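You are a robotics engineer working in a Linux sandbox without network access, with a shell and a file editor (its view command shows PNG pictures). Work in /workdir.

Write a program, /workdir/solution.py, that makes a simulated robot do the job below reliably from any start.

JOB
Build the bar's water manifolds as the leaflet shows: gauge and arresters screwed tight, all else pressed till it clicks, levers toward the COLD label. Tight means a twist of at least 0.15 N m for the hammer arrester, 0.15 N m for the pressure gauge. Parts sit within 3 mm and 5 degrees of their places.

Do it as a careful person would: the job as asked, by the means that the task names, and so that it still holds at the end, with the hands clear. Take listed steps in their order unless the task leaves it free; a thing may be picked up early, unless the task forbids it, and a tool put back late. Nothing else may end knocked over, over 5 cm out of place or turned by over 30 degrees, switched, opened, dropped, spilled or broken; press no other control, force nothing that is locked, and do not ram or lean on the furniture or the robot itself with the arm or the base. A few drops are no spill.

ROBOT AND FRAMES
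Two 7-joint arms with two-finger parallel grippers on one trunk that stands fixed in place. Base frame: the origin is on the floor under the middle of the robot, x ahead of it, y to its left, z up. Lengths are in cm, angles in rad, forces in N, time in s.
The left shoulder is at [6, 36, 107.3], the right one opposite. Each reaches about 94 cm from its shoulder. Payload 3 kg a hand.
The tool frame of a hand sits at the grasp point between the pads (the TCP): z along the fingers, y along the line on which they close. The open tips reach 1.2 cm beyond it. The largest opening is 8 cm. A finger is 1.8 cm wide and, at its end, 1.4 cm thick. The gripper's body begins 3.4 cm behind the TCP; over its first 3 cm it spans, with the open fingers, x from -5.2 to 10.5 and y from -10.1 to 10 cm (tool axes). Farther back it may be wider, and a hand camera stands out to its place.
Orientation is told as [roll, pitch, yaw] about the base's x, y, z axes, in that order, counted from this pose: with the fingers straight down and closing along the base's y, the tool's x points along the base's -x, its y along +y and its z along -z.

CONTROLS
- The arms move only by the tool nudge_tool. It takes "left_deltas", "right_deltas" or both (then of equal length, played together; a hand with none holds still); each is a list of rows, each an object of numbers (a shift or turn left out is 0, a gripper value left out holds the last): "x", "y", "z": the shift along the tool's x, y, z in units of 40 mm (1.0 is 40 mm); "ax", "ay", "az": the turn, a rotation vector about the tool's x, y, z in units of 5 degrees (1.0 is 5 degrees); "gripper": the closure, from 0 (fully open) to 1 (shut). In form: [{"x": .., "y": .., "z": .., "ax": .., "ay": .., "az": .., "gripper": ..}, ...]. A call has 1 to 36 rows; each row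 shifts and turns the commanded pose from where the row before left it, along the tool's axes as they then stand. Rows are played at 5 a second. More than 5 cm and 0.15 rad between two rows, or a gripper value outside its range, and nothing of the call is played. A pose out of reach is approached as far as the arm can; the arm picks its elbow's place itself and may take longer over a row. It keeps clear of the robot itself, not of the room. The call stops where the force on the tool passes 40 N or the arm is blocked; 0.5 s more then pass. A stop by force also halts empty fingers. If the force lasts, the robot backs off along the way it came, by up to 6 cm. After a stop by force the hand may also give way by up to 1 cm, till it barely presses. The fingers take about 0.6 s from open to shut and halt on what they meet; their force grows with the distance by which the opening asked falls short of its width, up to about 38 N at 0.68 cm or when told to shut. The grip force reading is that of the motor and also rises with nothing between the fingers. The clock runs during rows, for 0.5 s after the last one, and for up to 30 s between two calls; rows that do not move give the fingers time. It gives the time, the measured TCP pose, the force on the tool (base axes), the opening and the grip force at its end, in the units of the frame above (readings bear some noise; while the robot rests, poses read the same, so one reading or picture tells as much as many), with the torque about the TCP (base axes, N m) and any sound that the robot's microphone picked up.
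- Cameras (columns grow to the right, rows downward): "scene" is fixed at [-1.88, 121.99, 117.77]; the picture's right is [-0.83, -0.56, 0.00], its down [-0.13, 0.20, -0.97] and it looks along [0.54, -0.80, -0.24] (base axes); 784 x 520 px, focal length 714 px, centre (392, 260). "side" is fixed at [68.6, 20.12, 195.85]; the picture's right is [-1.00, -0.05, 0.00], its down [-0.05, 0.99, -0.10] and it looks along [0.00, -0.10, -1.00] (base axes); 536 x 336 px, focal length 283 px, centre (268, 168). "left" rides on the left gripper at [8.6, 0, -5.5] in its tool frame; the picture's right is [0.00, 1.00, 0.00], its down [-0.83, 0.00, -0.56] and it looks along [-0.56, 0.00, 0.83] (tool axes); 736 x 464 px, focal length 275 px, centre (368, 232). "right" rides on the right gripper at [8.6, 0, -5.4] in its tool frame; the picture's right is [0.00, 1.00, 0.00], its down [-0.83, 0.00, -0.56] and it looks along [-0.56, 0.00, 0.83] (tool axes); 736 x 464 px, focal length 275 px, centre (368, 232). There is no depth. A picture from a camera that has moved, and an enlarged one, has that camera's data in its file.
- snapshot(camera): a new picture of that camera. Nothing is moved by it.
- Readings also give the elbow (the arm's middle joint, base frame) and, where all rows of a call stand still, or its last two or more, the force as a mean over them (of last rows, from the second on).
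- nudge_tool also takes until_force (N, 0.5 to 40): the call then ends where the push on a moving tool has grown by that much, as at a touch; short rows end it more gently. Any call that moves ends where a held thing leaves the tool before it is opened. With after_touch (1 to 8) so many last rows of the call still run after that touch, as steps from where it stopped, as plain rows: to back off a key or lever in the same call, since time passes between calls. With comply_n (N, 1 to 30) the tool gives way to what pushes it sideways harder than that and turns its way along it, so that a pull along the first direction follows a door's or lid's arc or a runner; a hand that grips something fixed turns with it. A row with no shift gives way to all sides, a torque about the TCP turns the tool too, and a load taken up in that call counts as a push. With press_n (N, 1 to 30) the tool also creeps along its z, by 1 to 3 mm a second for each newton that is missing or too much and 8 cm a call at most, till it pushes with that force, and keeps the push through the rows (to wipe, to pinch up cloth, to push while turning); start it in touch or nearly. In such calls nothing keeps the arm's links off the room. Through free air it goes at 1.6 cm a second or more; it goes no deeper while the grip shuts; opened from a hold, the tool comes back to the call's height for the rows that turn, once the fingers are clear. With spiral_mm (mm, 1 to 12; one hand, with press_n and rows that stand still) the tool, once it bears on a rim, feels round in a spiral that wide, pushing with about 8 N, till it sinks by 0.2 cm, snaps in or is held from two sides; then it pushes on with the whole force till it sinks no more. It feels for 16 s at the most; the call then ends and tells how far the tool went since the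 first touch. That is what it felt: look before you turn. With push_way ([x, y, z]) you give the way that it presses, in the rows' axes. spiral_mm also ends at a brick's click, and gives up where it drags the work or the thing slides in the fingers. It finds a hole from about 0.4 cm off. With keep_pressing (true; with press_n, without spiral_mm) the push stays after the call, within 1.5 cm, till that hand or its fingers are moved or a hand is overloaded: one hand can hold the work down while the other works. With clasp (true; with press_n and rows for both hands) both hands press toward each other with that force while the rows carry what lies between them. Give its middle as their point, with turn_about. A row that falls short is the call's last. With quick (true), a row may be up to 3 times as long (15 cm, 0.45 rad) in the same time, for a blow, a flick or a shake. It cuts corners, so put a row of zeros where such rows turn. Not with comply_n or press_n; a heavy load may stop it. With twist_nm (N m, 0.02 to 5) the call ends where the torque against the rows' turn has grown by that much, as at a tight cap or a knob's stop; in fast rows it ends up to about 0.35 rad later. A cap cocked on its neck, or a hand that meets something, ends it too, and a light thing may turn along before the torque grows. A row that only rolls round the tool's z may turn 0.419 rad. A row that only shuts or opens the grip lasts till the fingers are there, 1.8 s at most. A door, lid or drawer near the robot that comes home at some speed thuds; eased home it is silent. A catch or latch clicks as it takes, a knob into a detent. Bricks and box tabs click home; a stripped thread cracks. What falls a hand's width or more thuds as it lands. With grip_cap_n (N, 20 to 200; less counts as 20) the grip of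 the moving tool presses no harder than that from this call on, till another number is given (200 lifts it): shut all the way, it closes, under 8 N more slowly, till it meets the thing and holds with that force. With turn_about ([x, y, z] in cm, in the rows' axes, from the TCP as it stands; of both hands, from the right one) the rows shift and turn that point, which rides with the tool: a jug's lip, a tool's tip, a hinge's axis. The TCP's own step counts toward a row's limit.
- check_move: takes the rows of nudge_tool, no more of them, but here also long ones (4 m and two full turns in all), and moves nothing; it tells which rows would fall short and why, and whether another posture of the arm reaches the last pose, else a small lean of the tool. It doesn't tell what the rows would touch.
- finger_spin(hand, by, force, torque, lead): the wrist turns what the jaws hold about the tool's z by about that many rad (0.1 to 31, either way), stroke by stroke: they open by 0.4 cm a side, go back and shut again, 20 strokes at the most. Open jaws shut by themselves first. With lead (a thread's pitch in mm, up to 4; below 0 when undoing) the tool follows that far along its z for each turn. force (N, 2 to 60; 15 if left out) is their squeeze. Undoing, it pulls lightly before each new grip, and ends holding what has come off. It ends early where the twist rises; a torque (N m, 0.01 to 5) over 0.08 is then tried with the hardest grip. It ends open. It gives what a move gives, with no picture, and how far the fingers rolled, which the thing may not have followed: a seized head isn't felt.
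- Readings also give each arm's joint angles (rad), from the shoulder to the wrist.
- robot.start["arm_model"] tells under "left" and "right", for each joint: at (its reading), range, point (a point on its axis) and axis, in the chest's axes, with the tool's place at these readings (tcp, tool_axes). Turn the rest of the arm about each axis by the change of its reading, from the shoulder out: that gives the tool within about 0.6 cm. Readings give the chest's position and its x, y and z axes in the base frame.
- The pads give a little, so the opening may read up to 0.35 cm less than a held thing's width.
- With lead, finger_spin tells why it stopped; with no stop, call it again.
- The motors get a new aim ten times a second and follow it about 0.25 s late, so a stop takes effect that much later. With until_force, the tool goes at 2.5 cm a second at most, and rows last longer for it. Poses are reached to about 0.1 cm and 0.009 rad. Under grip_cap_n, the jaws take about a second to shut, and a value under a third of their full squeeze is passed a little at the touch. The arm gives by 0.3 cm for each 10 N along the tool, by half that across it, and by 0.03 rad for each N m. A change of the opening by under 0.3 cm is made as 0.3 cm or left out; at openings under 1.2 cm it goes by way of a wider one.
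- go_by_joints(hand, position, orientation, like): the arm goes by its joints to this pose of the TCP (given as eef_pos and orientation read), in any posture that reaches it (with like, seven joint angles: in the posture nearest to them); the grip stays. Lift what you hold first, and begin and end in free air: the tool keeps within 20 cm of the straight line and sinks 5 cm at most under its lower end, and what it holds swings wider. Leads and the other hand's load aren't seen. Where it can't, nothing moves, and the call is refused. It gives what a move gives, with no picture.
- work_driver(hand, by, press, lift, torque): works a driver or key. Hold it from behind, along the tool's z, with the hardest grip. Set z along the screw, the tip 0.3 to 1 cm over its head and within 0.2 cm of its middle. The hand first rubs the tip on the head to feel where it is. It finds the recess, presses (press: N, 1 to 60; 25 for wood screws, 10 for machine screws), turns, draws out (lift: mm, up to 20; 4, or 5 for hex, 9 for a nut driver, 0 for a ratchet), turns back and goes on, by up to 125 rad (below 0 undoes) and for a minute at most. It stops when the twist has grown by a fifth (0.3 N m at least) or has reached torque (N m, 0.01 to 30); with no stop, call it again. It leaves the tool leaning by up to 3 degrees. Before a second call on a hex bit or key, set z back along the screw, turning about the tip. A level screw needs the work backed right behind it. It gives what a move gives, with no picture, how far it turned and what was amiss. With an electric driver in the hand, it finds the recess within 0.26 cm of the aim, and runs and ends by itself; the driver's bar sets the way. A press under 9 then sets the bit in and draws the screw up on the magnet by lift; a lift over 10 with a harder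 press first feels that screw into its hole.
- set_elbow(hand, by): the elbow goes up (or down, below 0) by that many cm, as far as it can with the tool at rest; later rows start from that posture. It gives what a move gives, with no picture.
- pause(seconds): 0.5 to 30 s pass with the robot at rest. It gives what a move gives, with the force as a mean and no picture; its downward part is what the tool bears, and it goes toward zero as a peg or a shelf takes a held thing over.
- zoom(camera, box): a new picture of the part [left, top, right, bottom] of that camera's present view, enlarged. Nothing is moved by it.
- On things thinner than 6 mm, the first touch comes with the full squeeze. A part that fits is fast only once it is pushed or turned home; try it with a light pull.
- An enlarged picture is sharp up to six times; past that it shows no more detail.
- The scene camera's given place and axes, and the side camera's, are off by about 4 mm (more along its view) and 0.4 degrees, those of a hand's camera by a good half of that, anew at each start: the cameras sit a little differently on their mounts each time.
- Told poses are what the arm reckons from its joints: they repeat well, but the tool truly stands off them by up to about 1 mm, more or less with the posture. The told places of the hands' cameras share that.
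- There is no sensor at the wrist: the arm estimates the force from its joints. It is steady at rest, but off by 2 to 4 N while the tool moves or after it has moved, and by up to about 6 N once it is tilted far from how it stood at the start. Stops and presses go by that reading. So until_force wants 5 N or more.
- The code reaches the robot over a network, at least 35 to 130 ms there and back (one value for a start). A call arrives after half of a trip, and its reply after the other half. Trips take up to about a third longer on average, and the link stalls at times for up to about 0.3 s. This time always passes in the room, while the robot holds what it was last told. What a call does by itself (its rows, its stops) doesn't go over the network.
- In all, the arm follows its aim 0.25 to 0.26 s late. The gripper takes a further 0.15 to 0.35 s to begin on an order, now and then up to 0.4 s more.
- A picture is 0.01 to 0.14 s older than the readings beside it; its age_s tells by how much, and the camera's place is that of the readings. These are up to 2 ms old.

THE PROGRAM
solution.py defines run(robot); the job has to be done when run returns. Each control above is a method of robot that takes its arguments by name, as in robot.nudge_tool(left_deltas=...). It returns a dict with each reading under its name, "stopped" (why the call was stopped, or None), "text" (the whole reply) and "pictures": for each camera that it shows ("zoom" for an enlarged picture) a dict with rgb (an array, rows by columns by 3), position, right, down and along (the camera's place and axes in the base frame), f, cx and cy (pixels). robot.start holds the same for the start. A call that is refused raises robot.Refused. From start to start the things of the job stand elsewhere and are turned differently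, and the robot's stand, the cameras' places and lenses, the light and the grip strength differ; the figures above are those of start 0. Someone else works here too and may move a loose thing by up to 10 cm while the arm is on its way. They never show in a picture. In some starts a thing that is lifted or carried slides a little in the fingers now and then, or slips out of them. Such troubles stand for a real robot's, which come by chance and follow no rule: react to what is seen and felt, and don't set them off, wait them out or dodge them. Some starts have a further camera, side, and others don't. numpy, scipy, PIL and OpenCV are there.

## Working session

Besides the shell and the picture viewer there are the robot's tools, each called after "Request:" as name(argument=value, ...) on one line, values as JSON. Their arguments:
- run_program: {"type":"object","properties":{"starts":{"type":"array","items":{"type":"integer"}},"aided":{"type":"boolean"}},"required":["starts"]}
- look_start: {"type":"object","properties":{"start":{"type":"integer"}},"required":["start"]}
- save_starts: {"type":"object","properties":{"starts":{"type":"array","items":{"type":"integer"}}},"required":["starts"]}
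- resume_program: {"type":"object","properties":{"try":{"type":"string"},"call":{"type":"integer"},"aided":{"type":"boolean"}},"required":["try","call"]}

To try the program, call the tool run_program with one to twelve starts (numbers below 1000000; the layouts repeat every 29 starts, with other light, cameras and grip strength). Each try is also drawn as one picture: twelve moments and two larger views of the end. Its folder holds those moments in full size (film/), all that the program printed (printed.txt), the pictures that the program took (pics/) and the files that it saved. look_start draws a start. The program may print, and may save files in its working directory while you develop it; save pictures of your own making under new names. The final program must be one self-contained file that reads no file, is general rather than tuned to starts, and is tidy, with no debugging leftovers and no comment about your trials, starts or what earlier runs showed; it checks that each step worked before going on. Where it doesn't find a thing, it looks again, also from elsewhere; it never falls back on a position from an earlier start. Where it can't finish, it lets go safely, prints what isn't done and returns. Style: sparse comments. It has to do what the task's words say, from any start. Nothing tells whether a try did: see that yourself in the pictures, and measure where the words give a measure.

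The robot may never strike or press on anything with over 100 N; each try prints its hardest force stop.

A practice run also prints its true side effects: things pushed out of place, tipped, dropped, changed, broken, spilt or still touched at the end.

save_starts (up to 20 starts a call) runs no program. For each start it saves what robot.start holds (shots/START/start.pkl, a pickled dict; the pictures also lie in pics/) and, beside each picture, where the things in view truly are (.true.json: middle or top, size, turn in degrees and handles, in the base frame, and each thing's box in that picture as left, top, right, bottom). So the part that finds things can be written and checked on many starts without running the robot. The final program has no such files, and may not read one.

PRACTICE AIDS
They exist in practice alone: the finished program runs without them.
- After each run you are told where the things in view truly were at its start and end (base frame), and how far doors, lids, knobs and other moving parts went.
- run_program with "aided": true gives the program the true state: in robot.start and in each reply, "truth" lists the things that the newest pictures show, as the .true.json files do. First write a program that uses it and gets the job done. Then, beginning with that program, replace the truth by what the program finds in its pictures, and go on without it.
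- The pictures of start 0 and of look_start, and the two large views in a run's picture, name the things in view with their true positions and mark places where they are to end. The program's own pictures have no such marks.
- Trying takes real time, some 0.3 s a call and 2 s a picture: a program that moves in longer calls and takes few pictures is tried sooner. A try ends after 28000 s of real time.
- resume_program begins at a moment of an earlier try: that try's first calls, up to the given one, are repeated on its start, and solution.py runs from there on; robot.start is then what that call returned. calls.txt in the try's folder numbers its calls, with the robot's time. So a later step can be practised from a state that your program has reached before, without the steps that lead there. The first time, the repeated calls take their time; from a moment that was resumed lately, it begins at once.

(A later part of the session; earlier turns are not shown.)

```bash
cd /workdir; cat src/h_rig.py
```

```text
SURVEY = (62, 40, 0, 15), (55, 14, 0, 20), (80, 16, -180, 30), (82, 46, -180, 30)
BENCH_BOX = (38, -72), (108, 82)
STOCK = ("gauge", 1), ("arrester", 2), ("cold valve", 3), ("hot valve", 3)
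# These look the same the other way round, but fit only one way.
FLIPS = {"cold valve": turn(Y * np.pi), "hot valve": turn(Y * np.pi), "cold manifold": turn(Z * np.pi)}
SURE = 0.7


def rests_of(thing, heights=(0,)):
    rests = RESTS[thing.family][:2 if thing.family == "valve" else 3]
    return [pose(Z * (BENCH + height)) @ rest for height in heights for rest in rests]


def aligned(thing, T):
    """Of the poses in which the thing looks the same, the one nearest to T."""
    if thing.family in ROUND:
        R = thing.T[:3, :3].T @ T[:3, :3]
        return thing.T @ turn(Z * np.arctan2(R[1, 0] - R[0, 1], R[0, 0] + R[1, 1]))
    return min(thing.T, thing.T @ FLIPS.get(thing.kind, np.eye(4)), key=lambda other: gap(other, T)[1])


class Rig:
    """The two hands and what they have seen of the bench."""

    def __init__(self, robot):
        self.hands = [Hand(robot, name) for name in ("left", "right")]
        self.things, self.lost, self.strays = [], set(), set()
        self.leaflet = self.board = self.rack = self.evidence = self.area = None

    def others(self, thing):
        return [t for t in self.things if t is not thing]

    def outline(self, hand, width):
        load = [apply(hand.held, hand.load.probes)] if hand.load else []
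        return np.vstack([BODY, finger_points([width])[0], *load])

    def check_load(self, hand):
        part = hand.load
        if part and hand.width < hand.girth - 0.7:
            self.unload(hand)
            part.T = shifted(part.T, Z * (BENCH - apply(part.T, part.cloud)[:, 2].min()))
            self.lost.add(part)
            raise Trouble(f"the {part.kind} slipped out of the {hand.name} hand")

    def unload(self, hand):
        hand.load.T = hand.pose @ hand.held
        self.things.append(hand.load)
        hand.load = None

    def travel(self, hand, goal):
        for other in self.hands:
            if other is not hand and not near(other.pose, other.parking, 5, 180):
                self.move(other, other.parking)
        self.move(hand, goal)

    def unwind(self, hand):
        """Swings the arm up about its shoulder, and there brings it into its plain posture."""
        if hand.pose[2, 3] < 106:
            hand.rise(4)
            reach = hand.aim[:3, 3] - hand.shoulder
            swing = turn(unit(np.cross(reach, Z)) * np.arctan2(3 - reach[2], np.hypot(*reach[:2])))
            hand.follow([pose(hand.shoulder) @ swing @ pose(-hand.shoulder) @ hand.aim], 2.5)
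            self.check_load(hand)
        for x, y in ((60, 40), (62, 64), (66, 18)) if hand.pose[2, 3] > 101 else ():
            place = [x, y * hand.side, 110]
            like = postures(tool(place)[None], hand.shoulder, hand.side)[1][0]
            with suppress(Trouble):
                hand.call("go_by_joints", position=place, orientation=[0.0] * 3, like=like.tolist())
                break
        self.check_load(hand)

    def move(self, hand, goal):
        """Takes the hand to the goal, open unless it bears a load."""
        def wound_up():
            shoulder_wound = np.abs(hand.joints[[0, 2]]).sum() > 3.3 and goal is not hand.parking
            return (shoulder_wound or abs(hand.joints[4]) - hand.joints[5] > 2.3) and not hand.load

        ground, points = Ground(self.things), self.outline(hand, hand.width if hand.load else 8)
        for attempt in range(3):
            if attempt == 2 or wound_up():
                self.unwind(hand)
            if near(hand.aim, goal, 2.5, 12):
                hand.follow([goal, goal], width=None if hand.load else 8)
            elif hand.load:
                corners = detour(hand, hand.load, hand.aim[:2, 3], goal[:2, 3], self.things, self.area)
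                hand.follow(path(hand, goal, ground, points, corners if attempt == 0 else ()), 3.2)
            else:
                hand.follow(path(hand, goal, ground, points), width=8)
            self.check_load(hand)
            if near(hand.pose, goal, 0.7, 3) and (attempt or not wound_up()):
                return
            if "force" in hand.stopped:
                raise Trouble(f"the {hand.name} hand met something on its way")
        raise Trouble(f"the {hand.name} hand did not get there")

    def park(self):
        for hand in self.hands:
            self.move(hand, hand.parking)

    def viewpoints(self, hand, point, distance, count):
        """Up to count tool poses, well apart, from which the hand's camera looks at the point."""
        ground, tools, extra = Ground(self.things), [], []
        for yaw, pitch, farther in product(SPINS[::2], (0, 15, 30), (0, 6, 12)):
            T = tool((0, 0, 0), yaw, pitch * DEG)
            tools.append(shifted(T, point - apply(T @ hand.camera, Z * (distance + farther))))
            extra.append(farther / 8)
        tools, chosen = np.array(tools), []
        cost = rate(hand, tools, 8, ground, ground) + extra
        cost[ground.room(apply_each(tools, self.outline(hand, 8)), 3.5) < 3] = np.inf
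        while len(chosen) < count and cost.min() < 3:
            chosen.append(tools[cost.argmin()])
            cost[tools[:, :2, 0] @ unit(chosen[-1][:2, 0]) > 0.25] = np.inf
        return sorted(chosen, key=lambda T: wrap(hand.side * spread(T)[6] + 1))

    def overlook(self, hand, goals):
        views = []
        for goal in goals:
            try:
                self.travel(hand, goal)
            except Trouble as trouble:
                print(trouble)
            views.append(hand.view())
        return views

    def far_views(self, hand, aside=0):
        return self.overlook(hand, [tool((x - aside / 2, (y + aside) * hand.side, 104 + abs(aside) / 3),
                                         yaw * hand.side * DEG, pitch * DEG) for x, y, yaw, pitch in SURVEY])

    def find(self, kind, count, views, least):
        """Adds that many things of the kind from the views (a list for each hand), looking again if need be."""
        thing = Thing(kind)
        for aside, allowance in (8, 0), (-8, 0.07), (None, 0.15):
            found = search(thing, self.evidence, self.things, rests_of(thing), count)
            if len(found) == count and found[-1][1] > least - allowance:
                self.things += [t for t, _ in found]
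                return
            if aside:
                for hand, own in zip(self.hands, views):
                    own.extend(self.far_views(hand, aside))
                self.evidence = Evidence(views[0] + views[1], *BENCH_BOX, 0.4)
        raise Trouble(f"did not find the {kind}")

    def survey(self):
        far = [self.far_views(hand) for hand in self.hands]
        self.evidence = Evidence(far[0] + far[1], *BENCH_BOX, 0.4)
        for kind in "leaflet", "board", "cold manifold", "hot manifold", "full rack":
            self.find(kind, 1, far, 0.5 if kind in ("board", "full rack") else 0.7)
        self.leaflet, self.board, cold = self.things[:3]
        cold.T = min(cold.T, cold.T @ FLIPS[cold.kind], key=lambda T: T[1, 0])
        close = {h: self.overlook(h, self.viewpoints(h, self.board.middle(), 24, 3)) for h in self.hands[::-1]}
        mounts = calibrate([own + close[hand] for hand, own in zip(self.hands, far)], self.things[1:])
        for hand, mount in zip(self.hands, mounts):
            hand.mount = mount
        self.rack = Thing("rack", self.things.pop().T)
        self.things += [self.rack] + [Thing("cold stub" if paint == BLUE else "hot stub", self.rack.T @ at)
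                                      for paint, at in HOLES]
        self.evidence = Evidence(far[0] + far[1], *BENCH_BOX, 0.4)
        for kind, count in STOCK:
            self.find(kind, count, far, 0.8)
        self.area = inner_area(np.vstack([self.evidence.bare_bench(), *(t.middle()[:2] for t in self.things)]))

    def rediscover(self, thing, views, others, radius):
        """Seeks the thing near its last place: (the thing as found, its score, whether it lies off the bench)."""
        span, middle = radius + np.ptp(thing.cloud, axis=0).max() / 2, thing.middle()[:2]
        lo, hi = np.maximum(middle - span, BENCH_BOX[0]), np.minimum(middle + span, BENCH_BOX[1])
        found = [(*f, False) for f in search(thing, Evidence(views, lo, hi, 0.4), others, rests_of(thing))]
        if len(views) < 2 or thing is self.board:
            return [f for f in found if abs(abs(f[0].T[2, 2]) - abs(thing.T[2, 2])) < 0.5 and f[1] > 0.85]
        bench = ndimage.binary_dilation(self.area, iterations=10).reshape(-1)
        surprises = [Surprise(view, others, lambda points: bench[Ground.index(points)]) for view in views]
        found += [(*f, True) for f in hunt(thing, surprises, others, lo, hi)]

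        def merit(t, score, stray):
            support = [s.support(t.kind, t.T[None])[0] for s in surprises]
            return score + 0.5 * np.sum(np.sort(support)[-2:]) - 0.12 * stray

        return sorted((f for f in found if f[1] > SURE), key=lambda f: -merit(*f))

    def locate(self, thing, views, radius):
        """Brings the thing's pose up to date from the views, or counts it as lost."""
        others = [t for t in self.others(thing) if t not in self.lost]
        found = [(*settle(thing, views, others), thing in self.strays)]
        if found[0][1] < SURE or thing in self.lost:
            found = self.rediscover(thing, views, others, radius) + found
        best, score, stray = found[0]
        angle = lever_turn(best, views, others) if thing.family == "valve" and abs(best.T[2, 2]) > 0.9 else 0
        if angle:
            best, score = settle(best.at(best.T @ turn(Z * angle)), views, others)
        if score < SURE - 0.15 * (thing not in self.lost):
            self.lost.add(thing)
        else:
            self.lost.discard(thing)
            (self.strays.add if stray else self.strays.discard)(thing)
            thing.T = aligned(best, thing.T)

    def measure(self, hand, view):
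        """Finds how the load sits between the fingers."""
        def in_hand(T, x):
            return hand.pose @ nudged(np.eye(4), x) @ inv(hand.pose) @ T

        def attempt(tilt, sag, reach, sigma):
            guess = shifted(hand.pose @ turn(Y * tilt) @ hand.held, -Z * sag)
            return fit_thing(part.at(guess), [view], self.things, sigma, reach, in_hand)

        part = hand.load
        plumb = part.family != "manifold" and min(-hand.pose[2, 2], abs(hand.held[2, 2])) > 0.99
        shift, give = (0.12, 0.001) if part.kind == "arrester" else (0.05, 0.005)
        T, share, count = attempt(0, 0, 0.5, (shift, 0.03, 0.012, 0.01, give, 0.02))
        slips = [(0, 0, 0.035, 0.65), (-0.3, 0, 0.035, 0.65), (0.3, 0, 0.035, 0.65)]
        if plumb:
            slips = [(0, 0, 0.001, 0.65)] + [(tilt, 0, 0.035, 0.36) for tilt in (0, -0.3, 0.3)]
        pinched = hand.width < hand.girth - 0.1
        slips[1:1] = [(0, sag, slips[0][2], 0.5 + 0.4 * pinched) for sag in (1.2, 2.4, -1.2)]
        for tilt, sag, give, enough in slips + [(tilt, 0, 0.035, slips[-1][3] - 0.1) for tilt in (-0.6, 0.6)]:
            if share < enough:
                slid = attempt(tilt, sag, 1.2, (0.12, 0.03, 0.3, 0.01, give, 0.02))
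                margin = 1.05 if pinched and sag else 1.22
                if slid[1] > max(share, 0.45) and slid[1] * slid[2] > margin * share * count + 3:
                    T, share, count = slid
        if share < 0.3:
            raise Trouble(f"the {part.kind} does not sit in the {hand.name} hand as it should")
        twist = rotvec((inv(hand.pose @ hand.held) @ T)[:3, :3])[2]
        if part.family == "valve" and plumb and abs(twist) < 2.5 * DEG:
            T = T @ turn(-Z * twist)  # So small a twist is within the picture's noise.
        hand.held = inv(hand.pose) @ T
        if part.family == "valve" and abs(hand.held[2, 2]) > 0.95:
            angle = lever_turn(part.at(T), [view], self.things)
            if abs(angle) > 15 * DEG:
                hand.held = hand.held @ turn(Z * angle)
                raise Trouble(f"the {part.kind}'s lever is not where it should be")
        view.hiders.append((part.solids, T))

    def review(self, views, focus=None):
        """Checks the thing in focus, and whatever else the views show."""
        for thing in sorted(self.things, key=lambda t: t is focus):
            if thing not in (self.leaflet, self.rack) and (thing is focus or thing not in self.lost):
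                likely, seen = agreement(thing, views, self.others(thing))
                if thing is focus or (seen > 0.4 * len(views) and likely < 0.3):
                    self.locate(thing, views, 12)

    def observe(self, hand, focus=None):
        view = hand.view()
        if hand.load:
            self.measure(hand, view)
        self.review([view], focus)
        if focus in self.lost:
            raise Trouble(f"the {focus.kind} is not where it was")

    def close_views(self, thing):
        views, point = [], np.r_[thing.middle()[:2], BENCH + 1]
        for hand in sorted(self.hands, key=lambda h: distances(h, point)):
            if len(views) < 2:
                views += self.overlook(hand, self.viewpoints(hand, point, 26, 3))
        return views

    def seek(self):
        """Looks for what is lost: around its last place, around the board, then all over the bench."""
        for _ in range(8):
            for thing in sorted(self.lost, key=self.things.index)[:1]:
                views, before = [], thing.middle()
                for radius, look in ((18, lambda: self.close_views(thing)), (40, lambda: self.close_views(self.board)),
                                     (150, lambda: sum(map(self.far_views, self.hands), []))):
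                    if thing in self.lost:
                        views += look()
                        if views:
                            self.locate(thing, views, radius)
                            self.review(views)
                if thing in self.lost:
                    raise Stuck(f"the {thing.kind} is nowhere to be seen")
                if thing in self.strays and np.linalg.norm(thing.middle() - before) > 12:
                    self.lost.add(thing)
```

```bash
cd /workdir; cat src/i_job.py
```

```text
STEPS = ("cold manifold", "hot manifold"), ("arrester", "gauge"), ("cold valve", "hot valve"), ("cold stub", "hot stub")
# How far above its seat each part meets the rim of what takes it, and below what height it has passed the rim.
ENTRY = {"manifold": (0.7, 0.4), "arrester": (1.3, 0.95), "gauge": (1.3, 0.95), "valve": (2.0, 1.5), "stub": (2.1, 1.2)}
PROBES = [0.09 * i ** 0.5 * np.array([1.3 * np.cos(2.4 * i), np.sin(2.4 * i), 0]) for i in range(1, 16)]
SCREWED, TWIST, PITCH = STEPS[1], 0.3, 1.75


class Job(Rig):
    def __init__(self, robot):
        super().__init__(robot)
        self.open = {kind: list(seats) for kind, seats in SEATS.items()}
        self.tried, self.reversed, self.flaws = [], set(), []

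    def parts(self, kinds=SEATS):
        return [t for t in self.things if t.kind in kinds]

    def holds(self, part, things):
        return self.fresh_first(holds(part, self.hands, things, part is not self.board), 2)

    def fresh_first(self, options, penalty):
        """The moves by cost, with a penalty for each time that the part was taken that way at that place before."""
        def repeats(move):
            return sum(m.part is move.part and m.hand is move.hand and near(m.grasp, move.grasp, 2, 25)
                       for m in self.tried)

        return sorted((m._replace(cost=m.cost + penalty * repeats(m)) for m in options), key=lambda m: m.cost)

    def route(self, part, things, board=None):
        seats = [(board or self.board).T @ seat for seat in self.open[part.kind]]
        return Route(part, seats, self.hands, things, self.area)

    def present_hold(self, hand):
        return [Move(hand, hand.load, hand.pose, hand.held, Grip(inv(hand.held), hand.girth, 0), None, 0)]

    def headroom(self, hand, T):
        """How far the tool has to be above T for the open hand to be clear of everything."""
        return max(4.5, 1.5 - Ground(self.things).room(apply(T, self.outline(hand, 8)), 1.5))

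    def approach(self, move):
        hand, part, before = move.hand, move.part, move.part.T
        self.tried.append(move)
        height = self.headroom(hand, move.grasp) + 0.5
        self.travel(hand, shifted(move.grasp, Z * height))
        self.observe(hand, part)
        if not near(before, part.T, 1.2, 12):
            raise Trouble(f"the {part.kind} has been moved")
        grasp = part.T @ inv(before) @ move.grasp
        hand.follow([shifted(grasp, Z * (height - 1))] * 4, width=opening(move.grip))
        hand.follow([shifted(grasp, Z * 0.6), grasp], 0.5, until_force=9)
        if hand.pose[2, 3] > grasp[2, 3] + 0.3 or not near(hand.pose, grasp, 0.6, 4):
            raise Trouble(f"the fingers did not get down beside the {part.kind}")

    def take(self, move):
        hand, part = move.hand, move.part
        self.approach(move)
        hand.grip(0)
        if abs(hand.width - move.grip.width) > 0.45:
            self.lost.add(part)
            raise Trouble(f"the fingers did not close on the {part.kind} as they should")
        self.things.remove(part)
        self.strays.discard(part)
        hand.load, hand.held, hand.girth = part, move.held, hand.width

    def release(self, hand, slack=1.5):
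        if hand.width > 0.5:
            hand.grip(min(8, hand.width + slack))
        if hand.load:
            self.unload(hand)
        hand.rise(min(14, self.headroom(hand, hand.pose)))

    def hover(self, hand, goal, height, focus=None):
        """Brings the load above its goal (which rides with the thing in focus) and gives that goal as now seen."""
        for _ in range(4):
            self.travel(hand, shifted(goal @ inv(hand.held), Z * height))
            held, before = hand.held, [t.T for t in self.things]
            base = focus.T if focus else np.eye(4)
            self.observe(hand, focus)
            goal = (focus.T if focus else np.eye(4)) @ inv(base) @ goal
            same = near(held, hand.held, 0.6, 6) and all(near(T, t.T, 1, 5) for T, t in zip(before, self.things))
            if not same and not moves(self.present_hold(hand), goal, 0, Ground(self.things)):
                raise Trouble(f"the {hand.load.kind} can't go there as things now stand")
            above = shifted(goal @ inv(hand.held), Z * height)
            if near(hand.pose, above, 0.5, 2.5):
                return goal
        raise Trouble(f"the {hand.load.kind} does not come to rest above its place")

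    def lower(self, hand, goal, start, force):
        """Lowers the load from start cm above the goal till it bears; gives how far above the goal it stands."""
        T = goal @ inv(hand.held)
        above = shifted(T, Z * max(start, hand.pose[2, 3] - T[2, 3] - 0.5))
        if hand.follow([above] + [shifted(T, Z * start)] * 2, 0.5, until_force=10):
            self.check_load(hand)
            hand.follow([shifted(T, -Z * 0.5)], 0.18, until_force=force)
        self.check_load(hand)
        return self.height(hand, goal)

    def height(self, hand, goal):
        return (hand.pose @ hand.held)[2, 3] - goal[2, 3]

    def set_down(self, hand, goal):
        part = hand.load
        goal = self.hover(hand, goal, 1.5)
        if self.lower(hand, goal, 0.6, 5) > 0.7:
            raise Trouble(f"something is in the way under the {part.kind}")
        self.release(hand)
        part.T = shifted(goal, (part.T[:3, 3] - goal[:3, 3]) * (1, 1, 0))

    def enter(self, hand, goal):
        """Gets the load past the rim of its seat."""
        rim, inside = ENTRY[hand.load.family]
        for attempt in range(3):
            goal = self.hover(hand, goal, rim + 1.5, self.board)
            askew = -hand.held[2, 2] < np.cos(2.5 * DEG) or np.hypot(*inv(hand.held)[:2, 3]) > 0.55
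            if askew and hand.load.kind in SCREWED:
                raise Trouble(f"the {hand.load.kind} sits askew in the fingers")
            touch = self.lower(hand, goal, rim + 0.5, 6)
            if inside < touch < rim + 0.5 and not attempt and hand.load.family != "stub":
                hand.push([hand.aim] * 3, 9, spiral_mm=4)
                self.check_load(hand)
            elif inside < touch < rim + 0.5:
                for probe in PROBES:
                    hand.rise(0.5)
                    if self.lower(hand, shifted(goal, hand.pose[:3, :3] @ probe), touch + 0.4, 6) < inside:
                        break
            if self.height(hand, goal) < inside:
                return goal
            hand.rise(2.5)
        raise Trouble(f"the {hand.load.kind} does not enter its seat")

    def lift(self, hand, height):
        """Lifts the load bit by bit; tells whether it came free. One that holds fast is set back."""
        start = hand.pose
        for _ in range(10):
            if hand.pose[2, 3] < start[2, 3] + height - 0.3:
                hand.rise(0.75)
                self.check_load(hand)
                if hand.force[2] < -14:
                    hand.follow([start])
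                    return False
        return True

    def press_on_top(self, hand, goal):
        """Lets go of the load in its seat and presses it with the shut fingertips; without a click, takes it again."""
        grasp, height = goal @ inv(hand.held), np.clip(self.height(hand, goal), 0, 1)
        top = np.r_[grasp[:2, 3], apply(goal, hand.load.cloud)[:, 2].max()]
        on_top = pose(top - 1.2 * grasp[:3, 2], grasp[:3, :3])
        over_grasp = shifted(grasp, Z * (on_top[2, 3] - grasp[2, 3] + 2))
        hand.grip(hand.girth + 1.5)
        hand.follow([over_grasp], 1.0)
        hand.follow([shifted(on_top, Z * 2)], 1.0)
        hand.grip(0)
        for pace in 0.15, 0.25:
            if "snap" not in hand.heard:
                hand.follow([shifted(on_top, Z * height), shifted(on_top, hand.sway(45) - Z * 2.3)], pace)
                hand.follow([shifted(on_top, Z * 2)], 1.0)
        if "snap" not in hand.heard:
            hand.grip(hand.girth + 1.5)
            hand.follow([over_grasp, shifted(grasp, Z * height)], 0.5, until_force=9)
            hand.grip(0)
            self.check_load(hand)

    def press(self, hand, goal):
        """Presses the load home, harder and harder, and tells whether it clicked; one that stays loose is taken off."""
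        part, last = hand.load, 0
        may_be_reversed = part.kind in FLIPS and part not in self.reversed and self.height(hand, goal) < 0.35
        wiggle = (0, 1.5, 0, -1.5) * 2 * (part.family != "manifold")
        for force, turns in (16, ()), (23, ()), (30, ()), (30, wiggle):
            if "snap" not in hand.heard:
                hand.bear_down(force, hand.sway(force - last), turns)
                self.check_load(hand)
                last = force
        hand.bear_down(6, hand.sway(-last))
        for attempt in range(4):
            if "snap" not in hand.heard and (attempt or not may_be_reversed):
                self.press_on_top(hand, goal)
            if "snap" in hand.heard:
                return True
            if self.lift(hand, 3):
                if part.kind not in FLIPS:
                    raise Trouble(f"the {part.kind} did not click")
                hand.held = hand.held @ FLIPS[part.kind]
                self.reversed.add(part)
                raise Trouble(f"the {part.kind} has to go the other way round")
        return False

    def screw(self, hand):
        """Screws the load down its thread and tells whether it got tight; one that jams early is taken off."""
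        part = hand.load
        centred = shifted(hand.pose, ((hand.pose @ hand.held)[:3, 3] - hand.pose[:3, 3]) * (1, 1, 0))
        if gap(hand.pose, centred)[0] > 0.15:
            hand.held = inv(centred) @ hand.pose @ hand.held
            hand.grip(hand.girth + 0.5)
            hand.follow([centred])
        for _ in range(2):
            rolled = 0
            for _ in range(4):
                rolled += hand.spin(31, torque=TWIST, lead=PITCH)
                if hand.stopped:
                    break
            if "twist" in hand.stopped and rolled > 12:
                return True
            if hand.width > hand.girth - 0.7:
                hand.spin(-min(31, rolled + 3), lead=-PITCH)
                hand.grip(0)
            if self.lift(hand, 3):
                raise Trouble(f"the {part.kind} did not get tight")
        return False

    def fit(self, hand, goal):
        part, hand.heard = hand.load, ""
        goal = self.enter(hand, goal)
        if not (self.screw(hand) if part.kind in SCREWED else self.press(hand, goal)):
            self.flaws.append(f"one {part.kind} is stuck in its seat, but not home")
        self.release(hand)
        self.things.remove(part)
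        seats = self.open[part.kind]
        self.board.add(part, seats.pop(np.argmin([gap(self.board.T @ seat, goal)[0] for seat in seats])))

    def perform(self, move):
        on_board = inv(self.board.T) @ move.goal
        self.take(move)
        if not self.lift(move.hand, 1.5):
            self.release(move.hand, move.grip.slack)
            raise Trouble(f"the {move.part.kind} is caught on something")
        if any(gap(seat, on_board)[0] < 1 for seat in self.open[move.part.kind]):
            self.fit(move.hand, self.board.T @ on_board)
        else:
            self.set_down(move.hand, move.goal)

    def free_hands(self):
        """Puts down what a hand still holds, and lifts the hands clear."""
        for hand in self.hands:
            if hand.load is self.board or (not hand.load and hand.width < 7.5):
                self.release(hand)
            for _ in range(3):
                try:
                    if hand.load:
                        part = hand.load.at(hand.pose @ hand.held)
                        for move in self.route(part, self.things).aside(self.present_hold(hand)):
                            self.set_down(hand, move.goal)
                except Trouble as trouble:
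                    print(trouble)
            if hand.load:
                self.let_go(hand)

    def let_go(self, hand):
        """Lowers the load as it hangs onto the nearest free bench."""
        part, ground = hand.load, Ground(self.things)
        rest = as_it_hangs(part.at(hand.pose @ hand.held))
        goals, costs = spots(part, [rest], ground, self.area, lambda cells: 0.02 * np.abs(distances(hand, cells) - 55))
        for move in moves(self.present_hold(hand), pose(Z * 1.5) @ goals, costs, ground)[:1]:
            with suppress(Trouble):
                self.travel(hand, move.goal @ inv(hand.held))
        if hand.load:
            hand.follow([shifted(hand.aim, Z * (BENCH - hand.pose[2, 3]))], 0.4, until_force=6)
        self.release(hand)
        self.lost.add(part)

    def built(self, kind, shift):
        """The board as it will stand, shifted, when the turn of this kind of part has come."""
        board = self.board.at(shifted(self.board.T, shift))
        last = next(i for i, step in enumerate(STEPS) if kind in step)
        for other in sum(STEPS[:last + 1], ()):
            for seat in self.open[other] if other != kind else ():
                board.add(Thing(other), seat)
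        return board

    def make_room(self, shift):
        """The next move that takes a part away from where the board will cover it or hem it in."""
        fixed = [self.leaflet, self.rack]
        sweep = [Thing("board", shifted(self.board.T, s * shift)) for s in np.linspace(0, 1, 5)] * bool(shift.any())
        space = clearances(sweep)
        for part in self.parts(sum(STEPS[:3], ())):
            later = [self.built(part.kind, shift)] + sweep
            covered = sweep and space[Ground.index(apply(part.T, part.probes))].min() < 1.2
            worn = sum(m.part is part for m in self.tried) > 6
            if not worn and (covered or not any(m.cost < 3 for m in holds(part, self.hands, fixed + later))):
                others = self.others(part)
                for move in self.route(part, others + later, later[0]).aside(self.holds(part, others)):
                    return move

    def slide(self, move):
        """Draws a thing along by a grip, or pushes it with shut fingertips."""
        hand, shift = move.hand, (move.goal - move.part.T)[:3, 3]
        (self.take if move.grip.width else self.approach)(move)
        hand.follow([shifted(hand.aim, shift)], 0.9, **({} if move.part is self.board else {"until_force": 15}))
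        self.release(hand, move.grip.slack)
        if move.part is self.board:
            self.board.T = flat(*self.board.T[:2, 3], BENCH, heading(self.board.T[:3, 0]))
            self.observe(hand, self.board)
        else:
            move.part.T = move.goal
            self.lost.add(move.part)

    def drag(self, shift):
        others = self.others(self.board)
        options = [m._replace(cost=m.cost - 0.1 * (m.grasp[:3, 3] - self.board.T[:3, 3]) @ unit(shift))
                   for m in self.holds(self.board, others)]
        for move in moves(sorted(options, key=lambda m: m.cost), shifted(self.board.T, shift), 0, Ground(others))[:1]:
            return self.slide(move)
        raise Trouble("no hand can draw the board nearer")

    def dislodge(self, part):
        """Slides a part that can't be lifted; tells whether there was a way to."""
        found = self.fresh_first(slides(part, self.hands, self.others(part), self.area), 0.5)
        if found:
            self.slide(found[0])
        return bool(found)

    def retrieve(self, part, step):
        """Deals with a part that has fallen onto other things; tells whether there was a way to."""
        others = self.others(part)
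        route, options = self.route(part, others), self.holds(part, others)
        found = (route.best(options) if part.kind in step else []) or route.aside(options)
        if found:
            self.perform(found[0])
        return bool(found) or self.dislodge(part)

    def unblock(self, parts):
        """A move that takes away another part that keeps the hands from one of these."""
        fixed = [t for t in self.things if t not in self.parts()]
        for part in parts:
            for hold in self.holds(part, fixed)[:1]:
                hand = apply(hold.grasp, [(0, 0, 0), (0, 0, -22)])
                space = [Thing("board", flat(x, y, BENCH, a)) for x, y, _ in hand for a in SPINS[:12:3]]
                for other in sorted(self.parts(), key=lambda t: np.linalg.norm(t.middle() - part.middle()))[1:]:
                    ground, others = Ground([other]), self.others(other)
                    if rate(hold.hand, hold.grasp[None], opening(hold.grip), ground, ground)[0] == np.inf:
                        for move in self.route(other, others + space).aside(self.holds(other, others)):
                            return move

    def choose(self, kinds):
        parts = [p for p in self.parts(kinds) if self.open[p.kind]]
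        plans = [(self.route(p, self.others(p)), self.holds(p, self.others(p))) for p in parts]
        found = [m for route, options in plans for m in route.direct(options) if m.cost < 4]
        for route, options in sorted(plans, key=lambda p: p[1][0].cost if p[1] else np.inf):
            if not any(m.cost < 5 for m in found):
                found += route.best(options)
        for route, options in plans:
            found = found or route.roomy(options)[0]
        return min(found, key=lambda m: m.cost) if found else self.unblock(parts)

    def advance(self, step):
        """Does the next thing that the step needs."""
        self.seek()
        if any(self.retrieve(part, step) for part in self.parts() if part in self.strays):
            return
        move, shift = None, np.zeros(3)
        if step is STEPS[1]:
            shift = berth(self.board, self.rack, self.hands, [self.leaflet, self.rack], self.parts(), self.area)
        if step in STEPS[:2]:
            move = self.make_room(shift)
        if not move and shift.any():
            return self.drag(shift)
        move = move or self.choose(step)
        if move:
            self.perform(move)
        elif not any(self.dislodge(part) for part in self.parts(step)):
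            raise Stuck("no way to go on with " + " or ".join(step))

    def build(self):
        self.survey()
        for step in STEPS:
            troubles = 0
            for _ in range(70):
                if not any(self.open[kind] for kind in step):
                    break
                try:
                    self.advance(step)
                except Trouble as trouble:
                    print(trouble)
                    troubles += 7 if isinstance(trouble, Stuck) else 1
                    if troubles > 20:
                        return
                    self.free_hands()
            else:
                return


def run(robot):
    job = Job(robot)
    for stage in job.build, job.free_hands, job.park:
        try:
            stage()
        except Exception as trouble:
            print(trouble)
    flaws = job.flaws + [f"{len(seats)} x {kind} not fitted" for kind, seats in job.open.items() if seats]
    print("Not done: " + "; ".join(flaws) if flaws else "Both manifolds are built.")
```

```bash
cd /workdir; cat src/b_arm.py src/f_robot.py; cat dev/build.sh; cat dev/suffix.py
```

```text
LIMITS = np.array([[-2.862, 2.862], [-1.728, 1.728], [-2.862, 2.862], [0.105, 3.037], [-2.862, 2.862],
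                   [-0.576, 3.124], [-3.648, 2.077]])
UPPER, FORE, HAND = np.array([8.25, 0, 31.6]), np.array([-8.25, 0, 38.4]), np.array([-8.8, 0, 20.7])
ROLLS = np.arange(LIMITS[6, 0] + 0.15, LIMITS[6, 1] - 0.15, 0.05)


def dot(a, b):
    return (a * b).sum(-1)


def postures(tools, shoulder, side):
    """The best posture for each tool pose: its cost (inf if out of reach), joints, and ball centres along the arm."""
    mirror = np.array([1, -side, 1.0])
    R = tools[:, :3, :3] * mirror * mirror[:, None]
    c, s = np.cos(ROLLS)[:, None], np.sin(ROLLS)[:, None]
    x, y, z3 = R[:, None, :, 0], R[:, None, :, 1], R[:, None, :, 2]
    x3, y3 = c * x - s * y, s * x + c * y
    wrist = ((tools[:, :3, 3] - shoulder) * mirror)[:, None] - HAND[0] * x3 - HAND[2] * z3
    d = np.linalg.norm(wrist, axis=-1)
    a, b = np.linalg.norm(UPPER), np.linalg.norm(FORE)
    bend = np.arccos(np.clip((d * d - a * a - b * b) / (2 * a * b), -1, 1))
    q4 = bend + np.arctan2(UPPER[0], UPPER[2]) - np.arctan2(FORE[0], FORE[2])
    along = (FORE[2] + UPPER[0] * np.sin(q4) + UPPER[2] * np.cos(q4)) / d
    u = wrist / d[..., None]
    ux, uz = dot(u, x3), dot(u, z3)
    ratio = along / np.hypot(ux, uz)
    q6 = wrap(np.arctan2(-ux, uz) - np.arccos(np.clip(ratio, -1, 1)))
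    z2 = np.cos(q6)[..., None] * z3 - np.sin(q6)[..., None] * x3
    y2 = unit(np.cross(u, z2) + 1e-9)
    x2 = np.cross(y2, z2)
    q5 = np.arctan2(-dot(y3, x2), dot(y3, y2))
    c, s = np.cos(q4)[..., None], np.sin(q4)[..., None]
    x1, z1 = c * x2 + s * z2, c * z2 - s * x2
    flip = np.where(z1[..., 0] - x1[..., 2] < 0, -1, 1)
    q1, q2 = np.arctan2(flip * z1[..., 1], flip * z1[..., 0]), flip * np.arccos(np.clip(z1[..., 2], -1, 1))
    q3 = np.arctan2(flip * y2[..., 2], -flip * x1[..., 2])
    q = np.stack([q1, q2, q3, q4, q5, q6, ROLLS + 0 * q1], -1)
    room = np.minimum(q - LIMITS[:, 0], LIMITS[:, 1] - q)
    cost = (np.maximum(0, 0.45 - room) ** 2).sum(-1) * 12 + 2.5 * y2[..., 2] ** 2 + 0.3 * q5 ** 2
    cost = cost + 0.25 * np.maximum(0, d - 67.5) ** 2
    cost[(room.min(-1) < 0.08) | (d > 71.3) | (np.abs(ratio) > 1) | (x2[..., 2] > 0.3)] = np.inf
    i = np.arange(len(tools)), cost.argmin(1)
    wrist, z2, y3, x3, z3 = wrist[i], z2[i], y3[i], x3[i], z3[:, 0]
    balls = [wrist + k * y3 for k in (-7, 0, 7)] + [wrist - 12 * z2 + k * y3 for k in (-5, 5)]
    balls += [wrist - k * z2 for k in (22, 30, 38)] + [wrist + HAND[0] * x3 + k * z3 for k in (-3, 3)]
    return cost[i], q[i], np.stack(balls, 1) * mirror + shoulder
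class Trouble(Exception):
    """A step went wrong and can be tried again."""


class Stuck(Trouble):
    """As things seem to stand, no step can be tried."""


def tool(p, yaw=0.0, pitch=0.0, roll=0.0):
    return pose(p, rot(Z * yaw) @ rot(Y * pitch) @ rot(X * roll) @ DOWN)


def steps(way, length, angle):
    """The way's poses after the first, with more put in between so that no step is too long."""
    out = []
    for A, B in zip(way, way[1:]):
        d, a = gap(A, B)
        n = int(max(1, np.ceil(d / length), np.ceil(a / angle)))
        out += [between(A, B, (i + 1) / n) for i in range(n)]
    return out


class Hand:
    def __init__(self, robot, name):
        self.robot, self.name, self.side = robot, name, 1 if name == "left" else -1
        self.shoulder = np.add(robot.start["arm_model"][name]["point"][0], robot.start["chest position"])
        self.mount, self.heard, self.load, self.held, self.girth = np.eye(4), "", None, np.eye(4), 0
        self.read(robot.start)
        first = View(robot.start["pictures"][name])
        self.aim, self.camera, self.gain = self.pose, inv(self.pose) @ first.told, first.balance()
        self.parking = tool((62, 64 * self.side, 107))

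    def read(self, reply):
        def get(key):
            return np.array(reply[f"{self.name}_{key}"], float)

        self.pose = pose(get("eef_pos"), Rotation.from_euler("xyz", get("orientation")).as_matrix() @ DOWN)
        self.force, self.torque, self.joints = get("force"), get("torque"), get("joint angles")
        self.width, self.stopped = float(get("width")), reply["stopped"] or ""
        self.heard += str(reply.get("heard", ""))

    def ask(self, control, **arguments):
        try:
            reply = getattr(self.robot, control)(**arguments)
        except self.robot.Refused as refusal:
            raise Trouble(f"{control} was refused: {refusal}") from refusal
        self.read(reply)
        return reply

    def call(self, control, **arguments):
        reply = self.ask(control, hand=self.name, **arguments)
        self.aim = self.pose
        return reply

    def spin(self, by, **options):
        return abs(self.call("finger_spin", by=by, force=25, **options).get("fingers rolled", 0))

    def play(self, rows, **options):
        self.ask("nudge_tool", **{self.name + "_deltas": rows}, **options)

    def follow(self, way, length=4.5, angle=0.14, width=None, **options):
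        """Moves the tool through the poses; tells whether it got through without a stop."""
        poses = [self.aim] + steps([self.aim, *way], length, angle)
        rows = []
        for A, B in zip(poses, poses[1:]):
            D = inv(A) @ B
            values = np.r_[D[:3, 3] / 4, rotvec(D[:3, :3]) / (5 * DEG)]
            rows.append(dict(zip(("x", "y", "z", "ax", "ay", "az"), values.tolist())))
        if width is not None:
            rows[0]["gripper"] = 1 - width / 8
        for i in range(0, len(rows), 36):
            self.play(rows[i:i + 36], **options)
            self.aim = poses[min(i + 36, len(rows))]
            d, a = gap(self.aim, self.pose)
            self.aim = between(self.aim, self.pose, 1 if self.stopped or d > 0.4 or a > 0.03 else 0.5)
            if self.stopped:
                return False
        return True

    def push(self, way, force, **options):
        self.follow(way, press_n=force, push_way=(-self.pose[2, :3]).tolist(), **options)
        self.aim = self.pose

    def sway(self, force):
        """The shift that makes up for the arm's outward give when it presses down with that force."""
        return 0.016 * force * unit((self.shoulder - self.pose[:3, 3]) * (1, 1, 0))

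    def bear_down(self, force, shift, turns=()):
        """Presses down while the aim shifts sideways and then turns to and fro (degrees)."""
        way = [shifted(self.aim, shift * k / 3) for k in (1, 2, 3)]
        self.push(way + [way[-1] @ turn(Z * a * DEG) for a in (*turns, 0, 0, 0)], force)

    def grip(self, width):
        self.play([{"gripper": 1 - width / 8}])
        self.aim = self.pose

    def rise(self, height, length=1.5):
        return self.follow([shifted(self.aim, Z * height)], length)

    def view(self):
        view = View(self.robot.snapshot(camera=self.name)["pictures"][self.name], self.mount, self.gain)
        self.aim = self.pose = view.told @ inv(self.camera)
        view.hiders = [(finger_solids(self.width), self.pose)]
        return view
#!/bin/bash
cd /workdir
python - "$1" <<'PY'
import glob,sys
s='\n\n'.join(open(f).read() for f in sorted(glob.glob('src/*.py')))
if sys.argv[1]!='final': s+=open('dev/suffix.py').read()
open('solution.py','w').write(s); compile(s,'solution.py','exec')
print(len(s.split('\n')),'lines')
PY


import os, pickle, time, traceback
np.set_printoptions(precision=2, suppress=True, linewidth=200)
_log = open('log.txt', 'w', buffering=1)
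_S = {'n': 0, 'clock': 0, 'truth': None, 'pics': 0}
_print = print
def L(*a): _print('%4d %6.1f' % (_S['n'], _S['clock']), *a, file=_log)
def print(*a):
    if isinstance(a[0], Exception) and not isinstance(a[0], Trouble): L(traceback.format_exc()); _print(traceback.format_exc()[-600:])
    L('!!', *a); _S['prints'] = _S.get('prints', 0) + 1
    if _S['prints'] < 10 and not (_INJ and 'slipped' in str(a)) or 'Not done' in str(a) or 'built' in str(a): _print('%d:' % _S['n'], *a)
def _eul(T): return Rotation.from_matrix(T[:3, :3]).as_euler('xyz', degrees=True)
class _Proxy:
    def __init__(s, r): s._r = r; s.start = r.start; s.Refused = r.Refused
    def __getattr__(s, name):
        def f(**k):
            r = _inject(s._r, k) if name == 'nudge_tool' and _S.get('doom') else None
            if r is None: r = getattr(s._r, name)(**k)
            _S['n'] += 1; _S['clock'] = r.get('clock', _S['clock'])
            if 'truth' in r: _S['truth'] = r['truth']
            if name == 'snapshot': _S['pics'] += 1; L('    pic', _S['pics'], k['camera']); return r
            h = k.get('hand') or ('left' if 'left_deltas' in k else 'right')
            o = {a: (np.round(b, 2).tolist() if a == 'push_way' else b) for a, b in k.items() if 'deltas' not in a and a != 'hand'}
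            rows = k.get(h + '_deltas', [])
            L('     ', name[:6], h[0], len(rows), o or '', r[h + '_eef_pos'], 'F', r[h + '_force'], 'w', r[h + '_width'],
              'q', np.array(r[h + '_joint angles']) if len(rows) > 8 else '', 'HEARD ' + str(r['heard']) if 'heard' in r else '',
              {a: r[a] for a in r if a.startswith(('fingers', 'strokes', 'the '))} or '', 'STOP ' + r['stopped'][:150] if r['stopped'] else '')
            return r
        return f
_INJ = eval(open('/workdir/dev/inject.txt').read()) if os.path.exists('/workdir/dev/inject.txt') else {}
def _inject(r, k):
    hand, t = _S['doom']; rows = k.get(hand.name + '_deltas')
    if not hand.load or len(k) > 1: _S['doom'] = None; return
    if not rows: return
    i = int(t / 0.2)
    if i >= len(rows): _S['doom'] = hand, max(0, t - 0.2 * len(rows) - 0.5); return
    _S['doom'] = None; rows = [dict(x) for x in rows[:i + 3]]; rows[i]['gripper'] = max(0, 1 - (hand.girth + 0.9) / 8)
    r.nudge_tool(**{hand.name + '_deltas': rows + [{'x': 0.0}]}); _S['n'] += 1
    out = dict(r.nudge_tool(**{hand.name + '_deltas': [{'gripper': 1.0}]})); out['stopped'] = 'the held thing left the tool (injected)'
    L('INJECT', hand.load.kind, out[hand.name + '_eef_pos']); return out
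def _doom(s, r, c, m):
    rng = _S.setdefault('rng', np.random.default_rng(int(abs(s.board.T[0, 3]) * 1000)))
    if m.goal is not None and m.part.family in _INJ and rng.random() < _INJ[m.part.family] and _S.get('dooms', 0) < _INJ.get('most', 8):
        _S['doom'] = m.hand, rng.uniform(*_INJ.get('time', (0.6, 8))); _S['dooms'] = _S.get('dooms', 0) + 1
def _wrap(cls, name, before=None, after=None):
    old = getattr(cls, name)
    def f(self, *a, **k):
        c = before(self, *a, **k) if before else None
        r = old(self, *a, **k)
        if after: after(self, r, c, *a, **k)
        return r
    setattr(cls, name, f)
def _lean(T): return np.arccos(np.clip(-T[2, 2], -1, 1)) / DEG
def _state(self, step):
    done = {k: [i for i, s in enumerate(SEATS[k]) if not any(s is o for o in v)] for k, v in self.open.items()}
    pickle.dump(dict(things=[(t.kind, t.T, t in self.lost) for t in self.things], done=done, strays=[t in self.strays for t in self.things], area=np.packbits(self.area),
                     hands=[(h.mount, h.camera, h.shoulder) for h in self.hands]), open('state_%d.pkl' % _S['n'], 'wb'))
    L('ADVANCE', step[0], 'cpu %.0f' % time.process_time())
_wrap(Job, 'advance', _state)
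_wrap(Job, 'perform', lambda s, m: L('MOVE', m.hand.name, m.part.kind, m.part.middle(), '->', m.goal[:3, 3], 'lean %.0f>%.0f skew %.0f cost %.1f' % (
    _lean(m.grasp), _lean(m.goal @ inv(m.held)), m.grip.skew / DEG, m.cost)))
_wrap(Job, 'take', None, _doom)
_wrap(Job, 'press_on_top', lambda *a: L('   ON TOP'))
_wrap(Job, 'slide', lambda s, m: L('SLIDE', m.hand.name, m.part.kind, m.part.middle(), 'by', (m.goal - m.part.T)[:2, 3], 'w %.1f lean %.0f' % (m.grip.width, _lean(m.grasp))))
_wrap(Job, 'drag', lambda s, v: L('DRAG', v))
_wrap(Job, 'lower', None, lambda s, r, c, *a: L('   lower: height %.2f' % r))
_wrap(Job, 'enter', None, lambda s, r, c, h, g: L('   entered: height %.2f' % s.height(h, r), 'off', (h.pose @ h.held)[:2, 3] - r[:2, 3]))
_wrap(Job, 'press', None, lambda s, r, c, h, g: L('   pressed', 'snap' in h.heard, 'height %.2f' % s.height(h, g)))
_wrap(Job, 'screw', None, lambda s, r, c, h: L('   screwed', r, 'height %.2f' % ((h.pose @ h.held)[2, 3] - 80.4)))
_settle = settle
def settle(*a, **k):
    r = _settle(*a, **k); _S.setdefault('scores', []).append(round(float(r[1]), 2)); return r
_fit = fit
def fit(*a, **k):
    r = _fit(*a, **k); _S.setdefault('fits', []).append('%.2fx%d' % r[1:]); return r
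def _b(s, *a): _S['scores'] = []
def _lb(s, t, *a): _b(s); return t.T
_wrap(Rig, 'locate', _lb, lambda s, r, c, t, *a: L('   locate', t.kind, _S['scores'], 'LOST' if t in s.lost else 'STRAY' if t in s.strays else '', t.middle(), 'moved', t.T[:3, 3] - c[:3, 3], '%.1f' % (gap(c, t.T)[1] / DEG), _tr(t)))
def _tr(t):
    if not _S['truth']: return ''
    T = _S['truth']['things'] if isinstance(_S['truth'], dict) else _S['truth']
    c = apply(t.T, (surface(t.kind)[0].min(0) + surface(t.kind)[0].max(0)) / 2)
    o = [x for x in T if t.family in x['name'].split()[-1] and 'centre' in x]
    if not o: return 'TRUE none'
    x = min(o, key=lambda x: np.linalg.norm(c - x['centre']))
    return 'TRUE %s tilt %s/%.0f' % (np.array(x['centre']) - c, x.get('tilt'), np.arccos(np.clip(t.T[2, 2], -1, 1)) / DEG)
def _mb(s, h, v):
    _S['fits'] = []; _S.setdefault('meas', []).append(dict(pic=_S['pics'], n=_S['n'], kind=h.load.kind, pose=h.pose, held=h.held, width=h.width, mount=h.mount,
        things=[(t.kind, t.T) for t in s.things], truth=_S['truth']))
    pickle.dump(_S['meas'], open('meas.pkl', 'wb')); return h.held
def _ma(s, r, c, h, v):
    D = h.held @ inv(c); L('   in hand', ' '.join(_S['fits']), D[:3, 3], rotvec(D[:3, :3]) / DEG, _tr(h.load.at(h.pose @ h.held)))
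_wrap(Rig, 'measure', _mb, _ma)
_wrap(Rig, 'find', _b, lambda s, r, c, k, *a: L('   find', k, _S['scores'], [t.middle().round(1).tolist() for t in s.things if t.kind == k]))
def _sa(s, r, c):
    pickle.dump(([(t.kind, t.T) for t in s.things], [h.mount for h in s.hands]), open('found.pkl', 'wb'))
    L('mounts', [(h.mount[:3, 3], rotvec(h.mount[:3, :3]) / DEG) for h in s.hands])
    if os.path.exists('/workdir/dev/survey_only'): raise Trouble('survey only')
_wrap(Rig, 'survey', None, _sa)
_run = run
def run(robot):
    t0 = time.time(); p = _Proxy(robot)
    if 'arm_model' not in robot.start or robot.start.get('clock', 0) > 1:
        f = open('/workdir/dev/resume.txt').read().strip(); st = pickle.load(open(f, 'rb')); _S['n'] = int(f.split('_')[-1][:-4])
        s0 = pickle.load(open('/workdir/shots/0/start.pkl', 'rb'))
        p.start = {**s0, **robot.start, 'pictures': s0['pictures']}
        def survey(self):
            for h, (m, c, sh) in zip(self.hands, st['hands']): h.mount, h.camera, h.shoulder = m, c, sh
            self.things = [Thing(k, T) for k, T, _ in st['things']]
            self.lost = {t for t, x in zip(self.things, st['things']) if x[2]}
            self.leaflet, self.board, self.rack = (next(t for t in self.things if t.kind == k) for k in ('leaflet', 'board', 'rack'))
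            self.area = np.unpackbits(st['area'])[:Ground.SHAPE[0] * Ground.SHAPE[1]].reshape(Ground.SHAPE) > 0
            for k, idx in st['done'].items():
                for i in idx: self.board.add(Thing(k), SEATS[k][i])
                self.open[k] = [s for i, s in enumerate(SEATS[k]) if i not in idx]
        Job.survey = survey
    try:
        _run(p)
        if 'truth' in robot.start:
            T = {}
            for c in [c for c in ('scene', 'side') if c in robot.start['pictures']]:
                t = robot.snapshot(camera=c)['truth']
                for x in (t['things'] if isinstance(t, dict) else t): T[x['name'], tuple(x['centre'])] = x
            pickle.dump(list(T.values()), open('end.pkl', 'wb'))
    except Exception: L(traceback.format_exc()); _print(traceback.format_exc()[-600:])
    _print('calls', _S['n'], 'clock %.0f real %.0f cpu %.0f' % (_S['clock'], time.time() - t0, time.process_time()))
```

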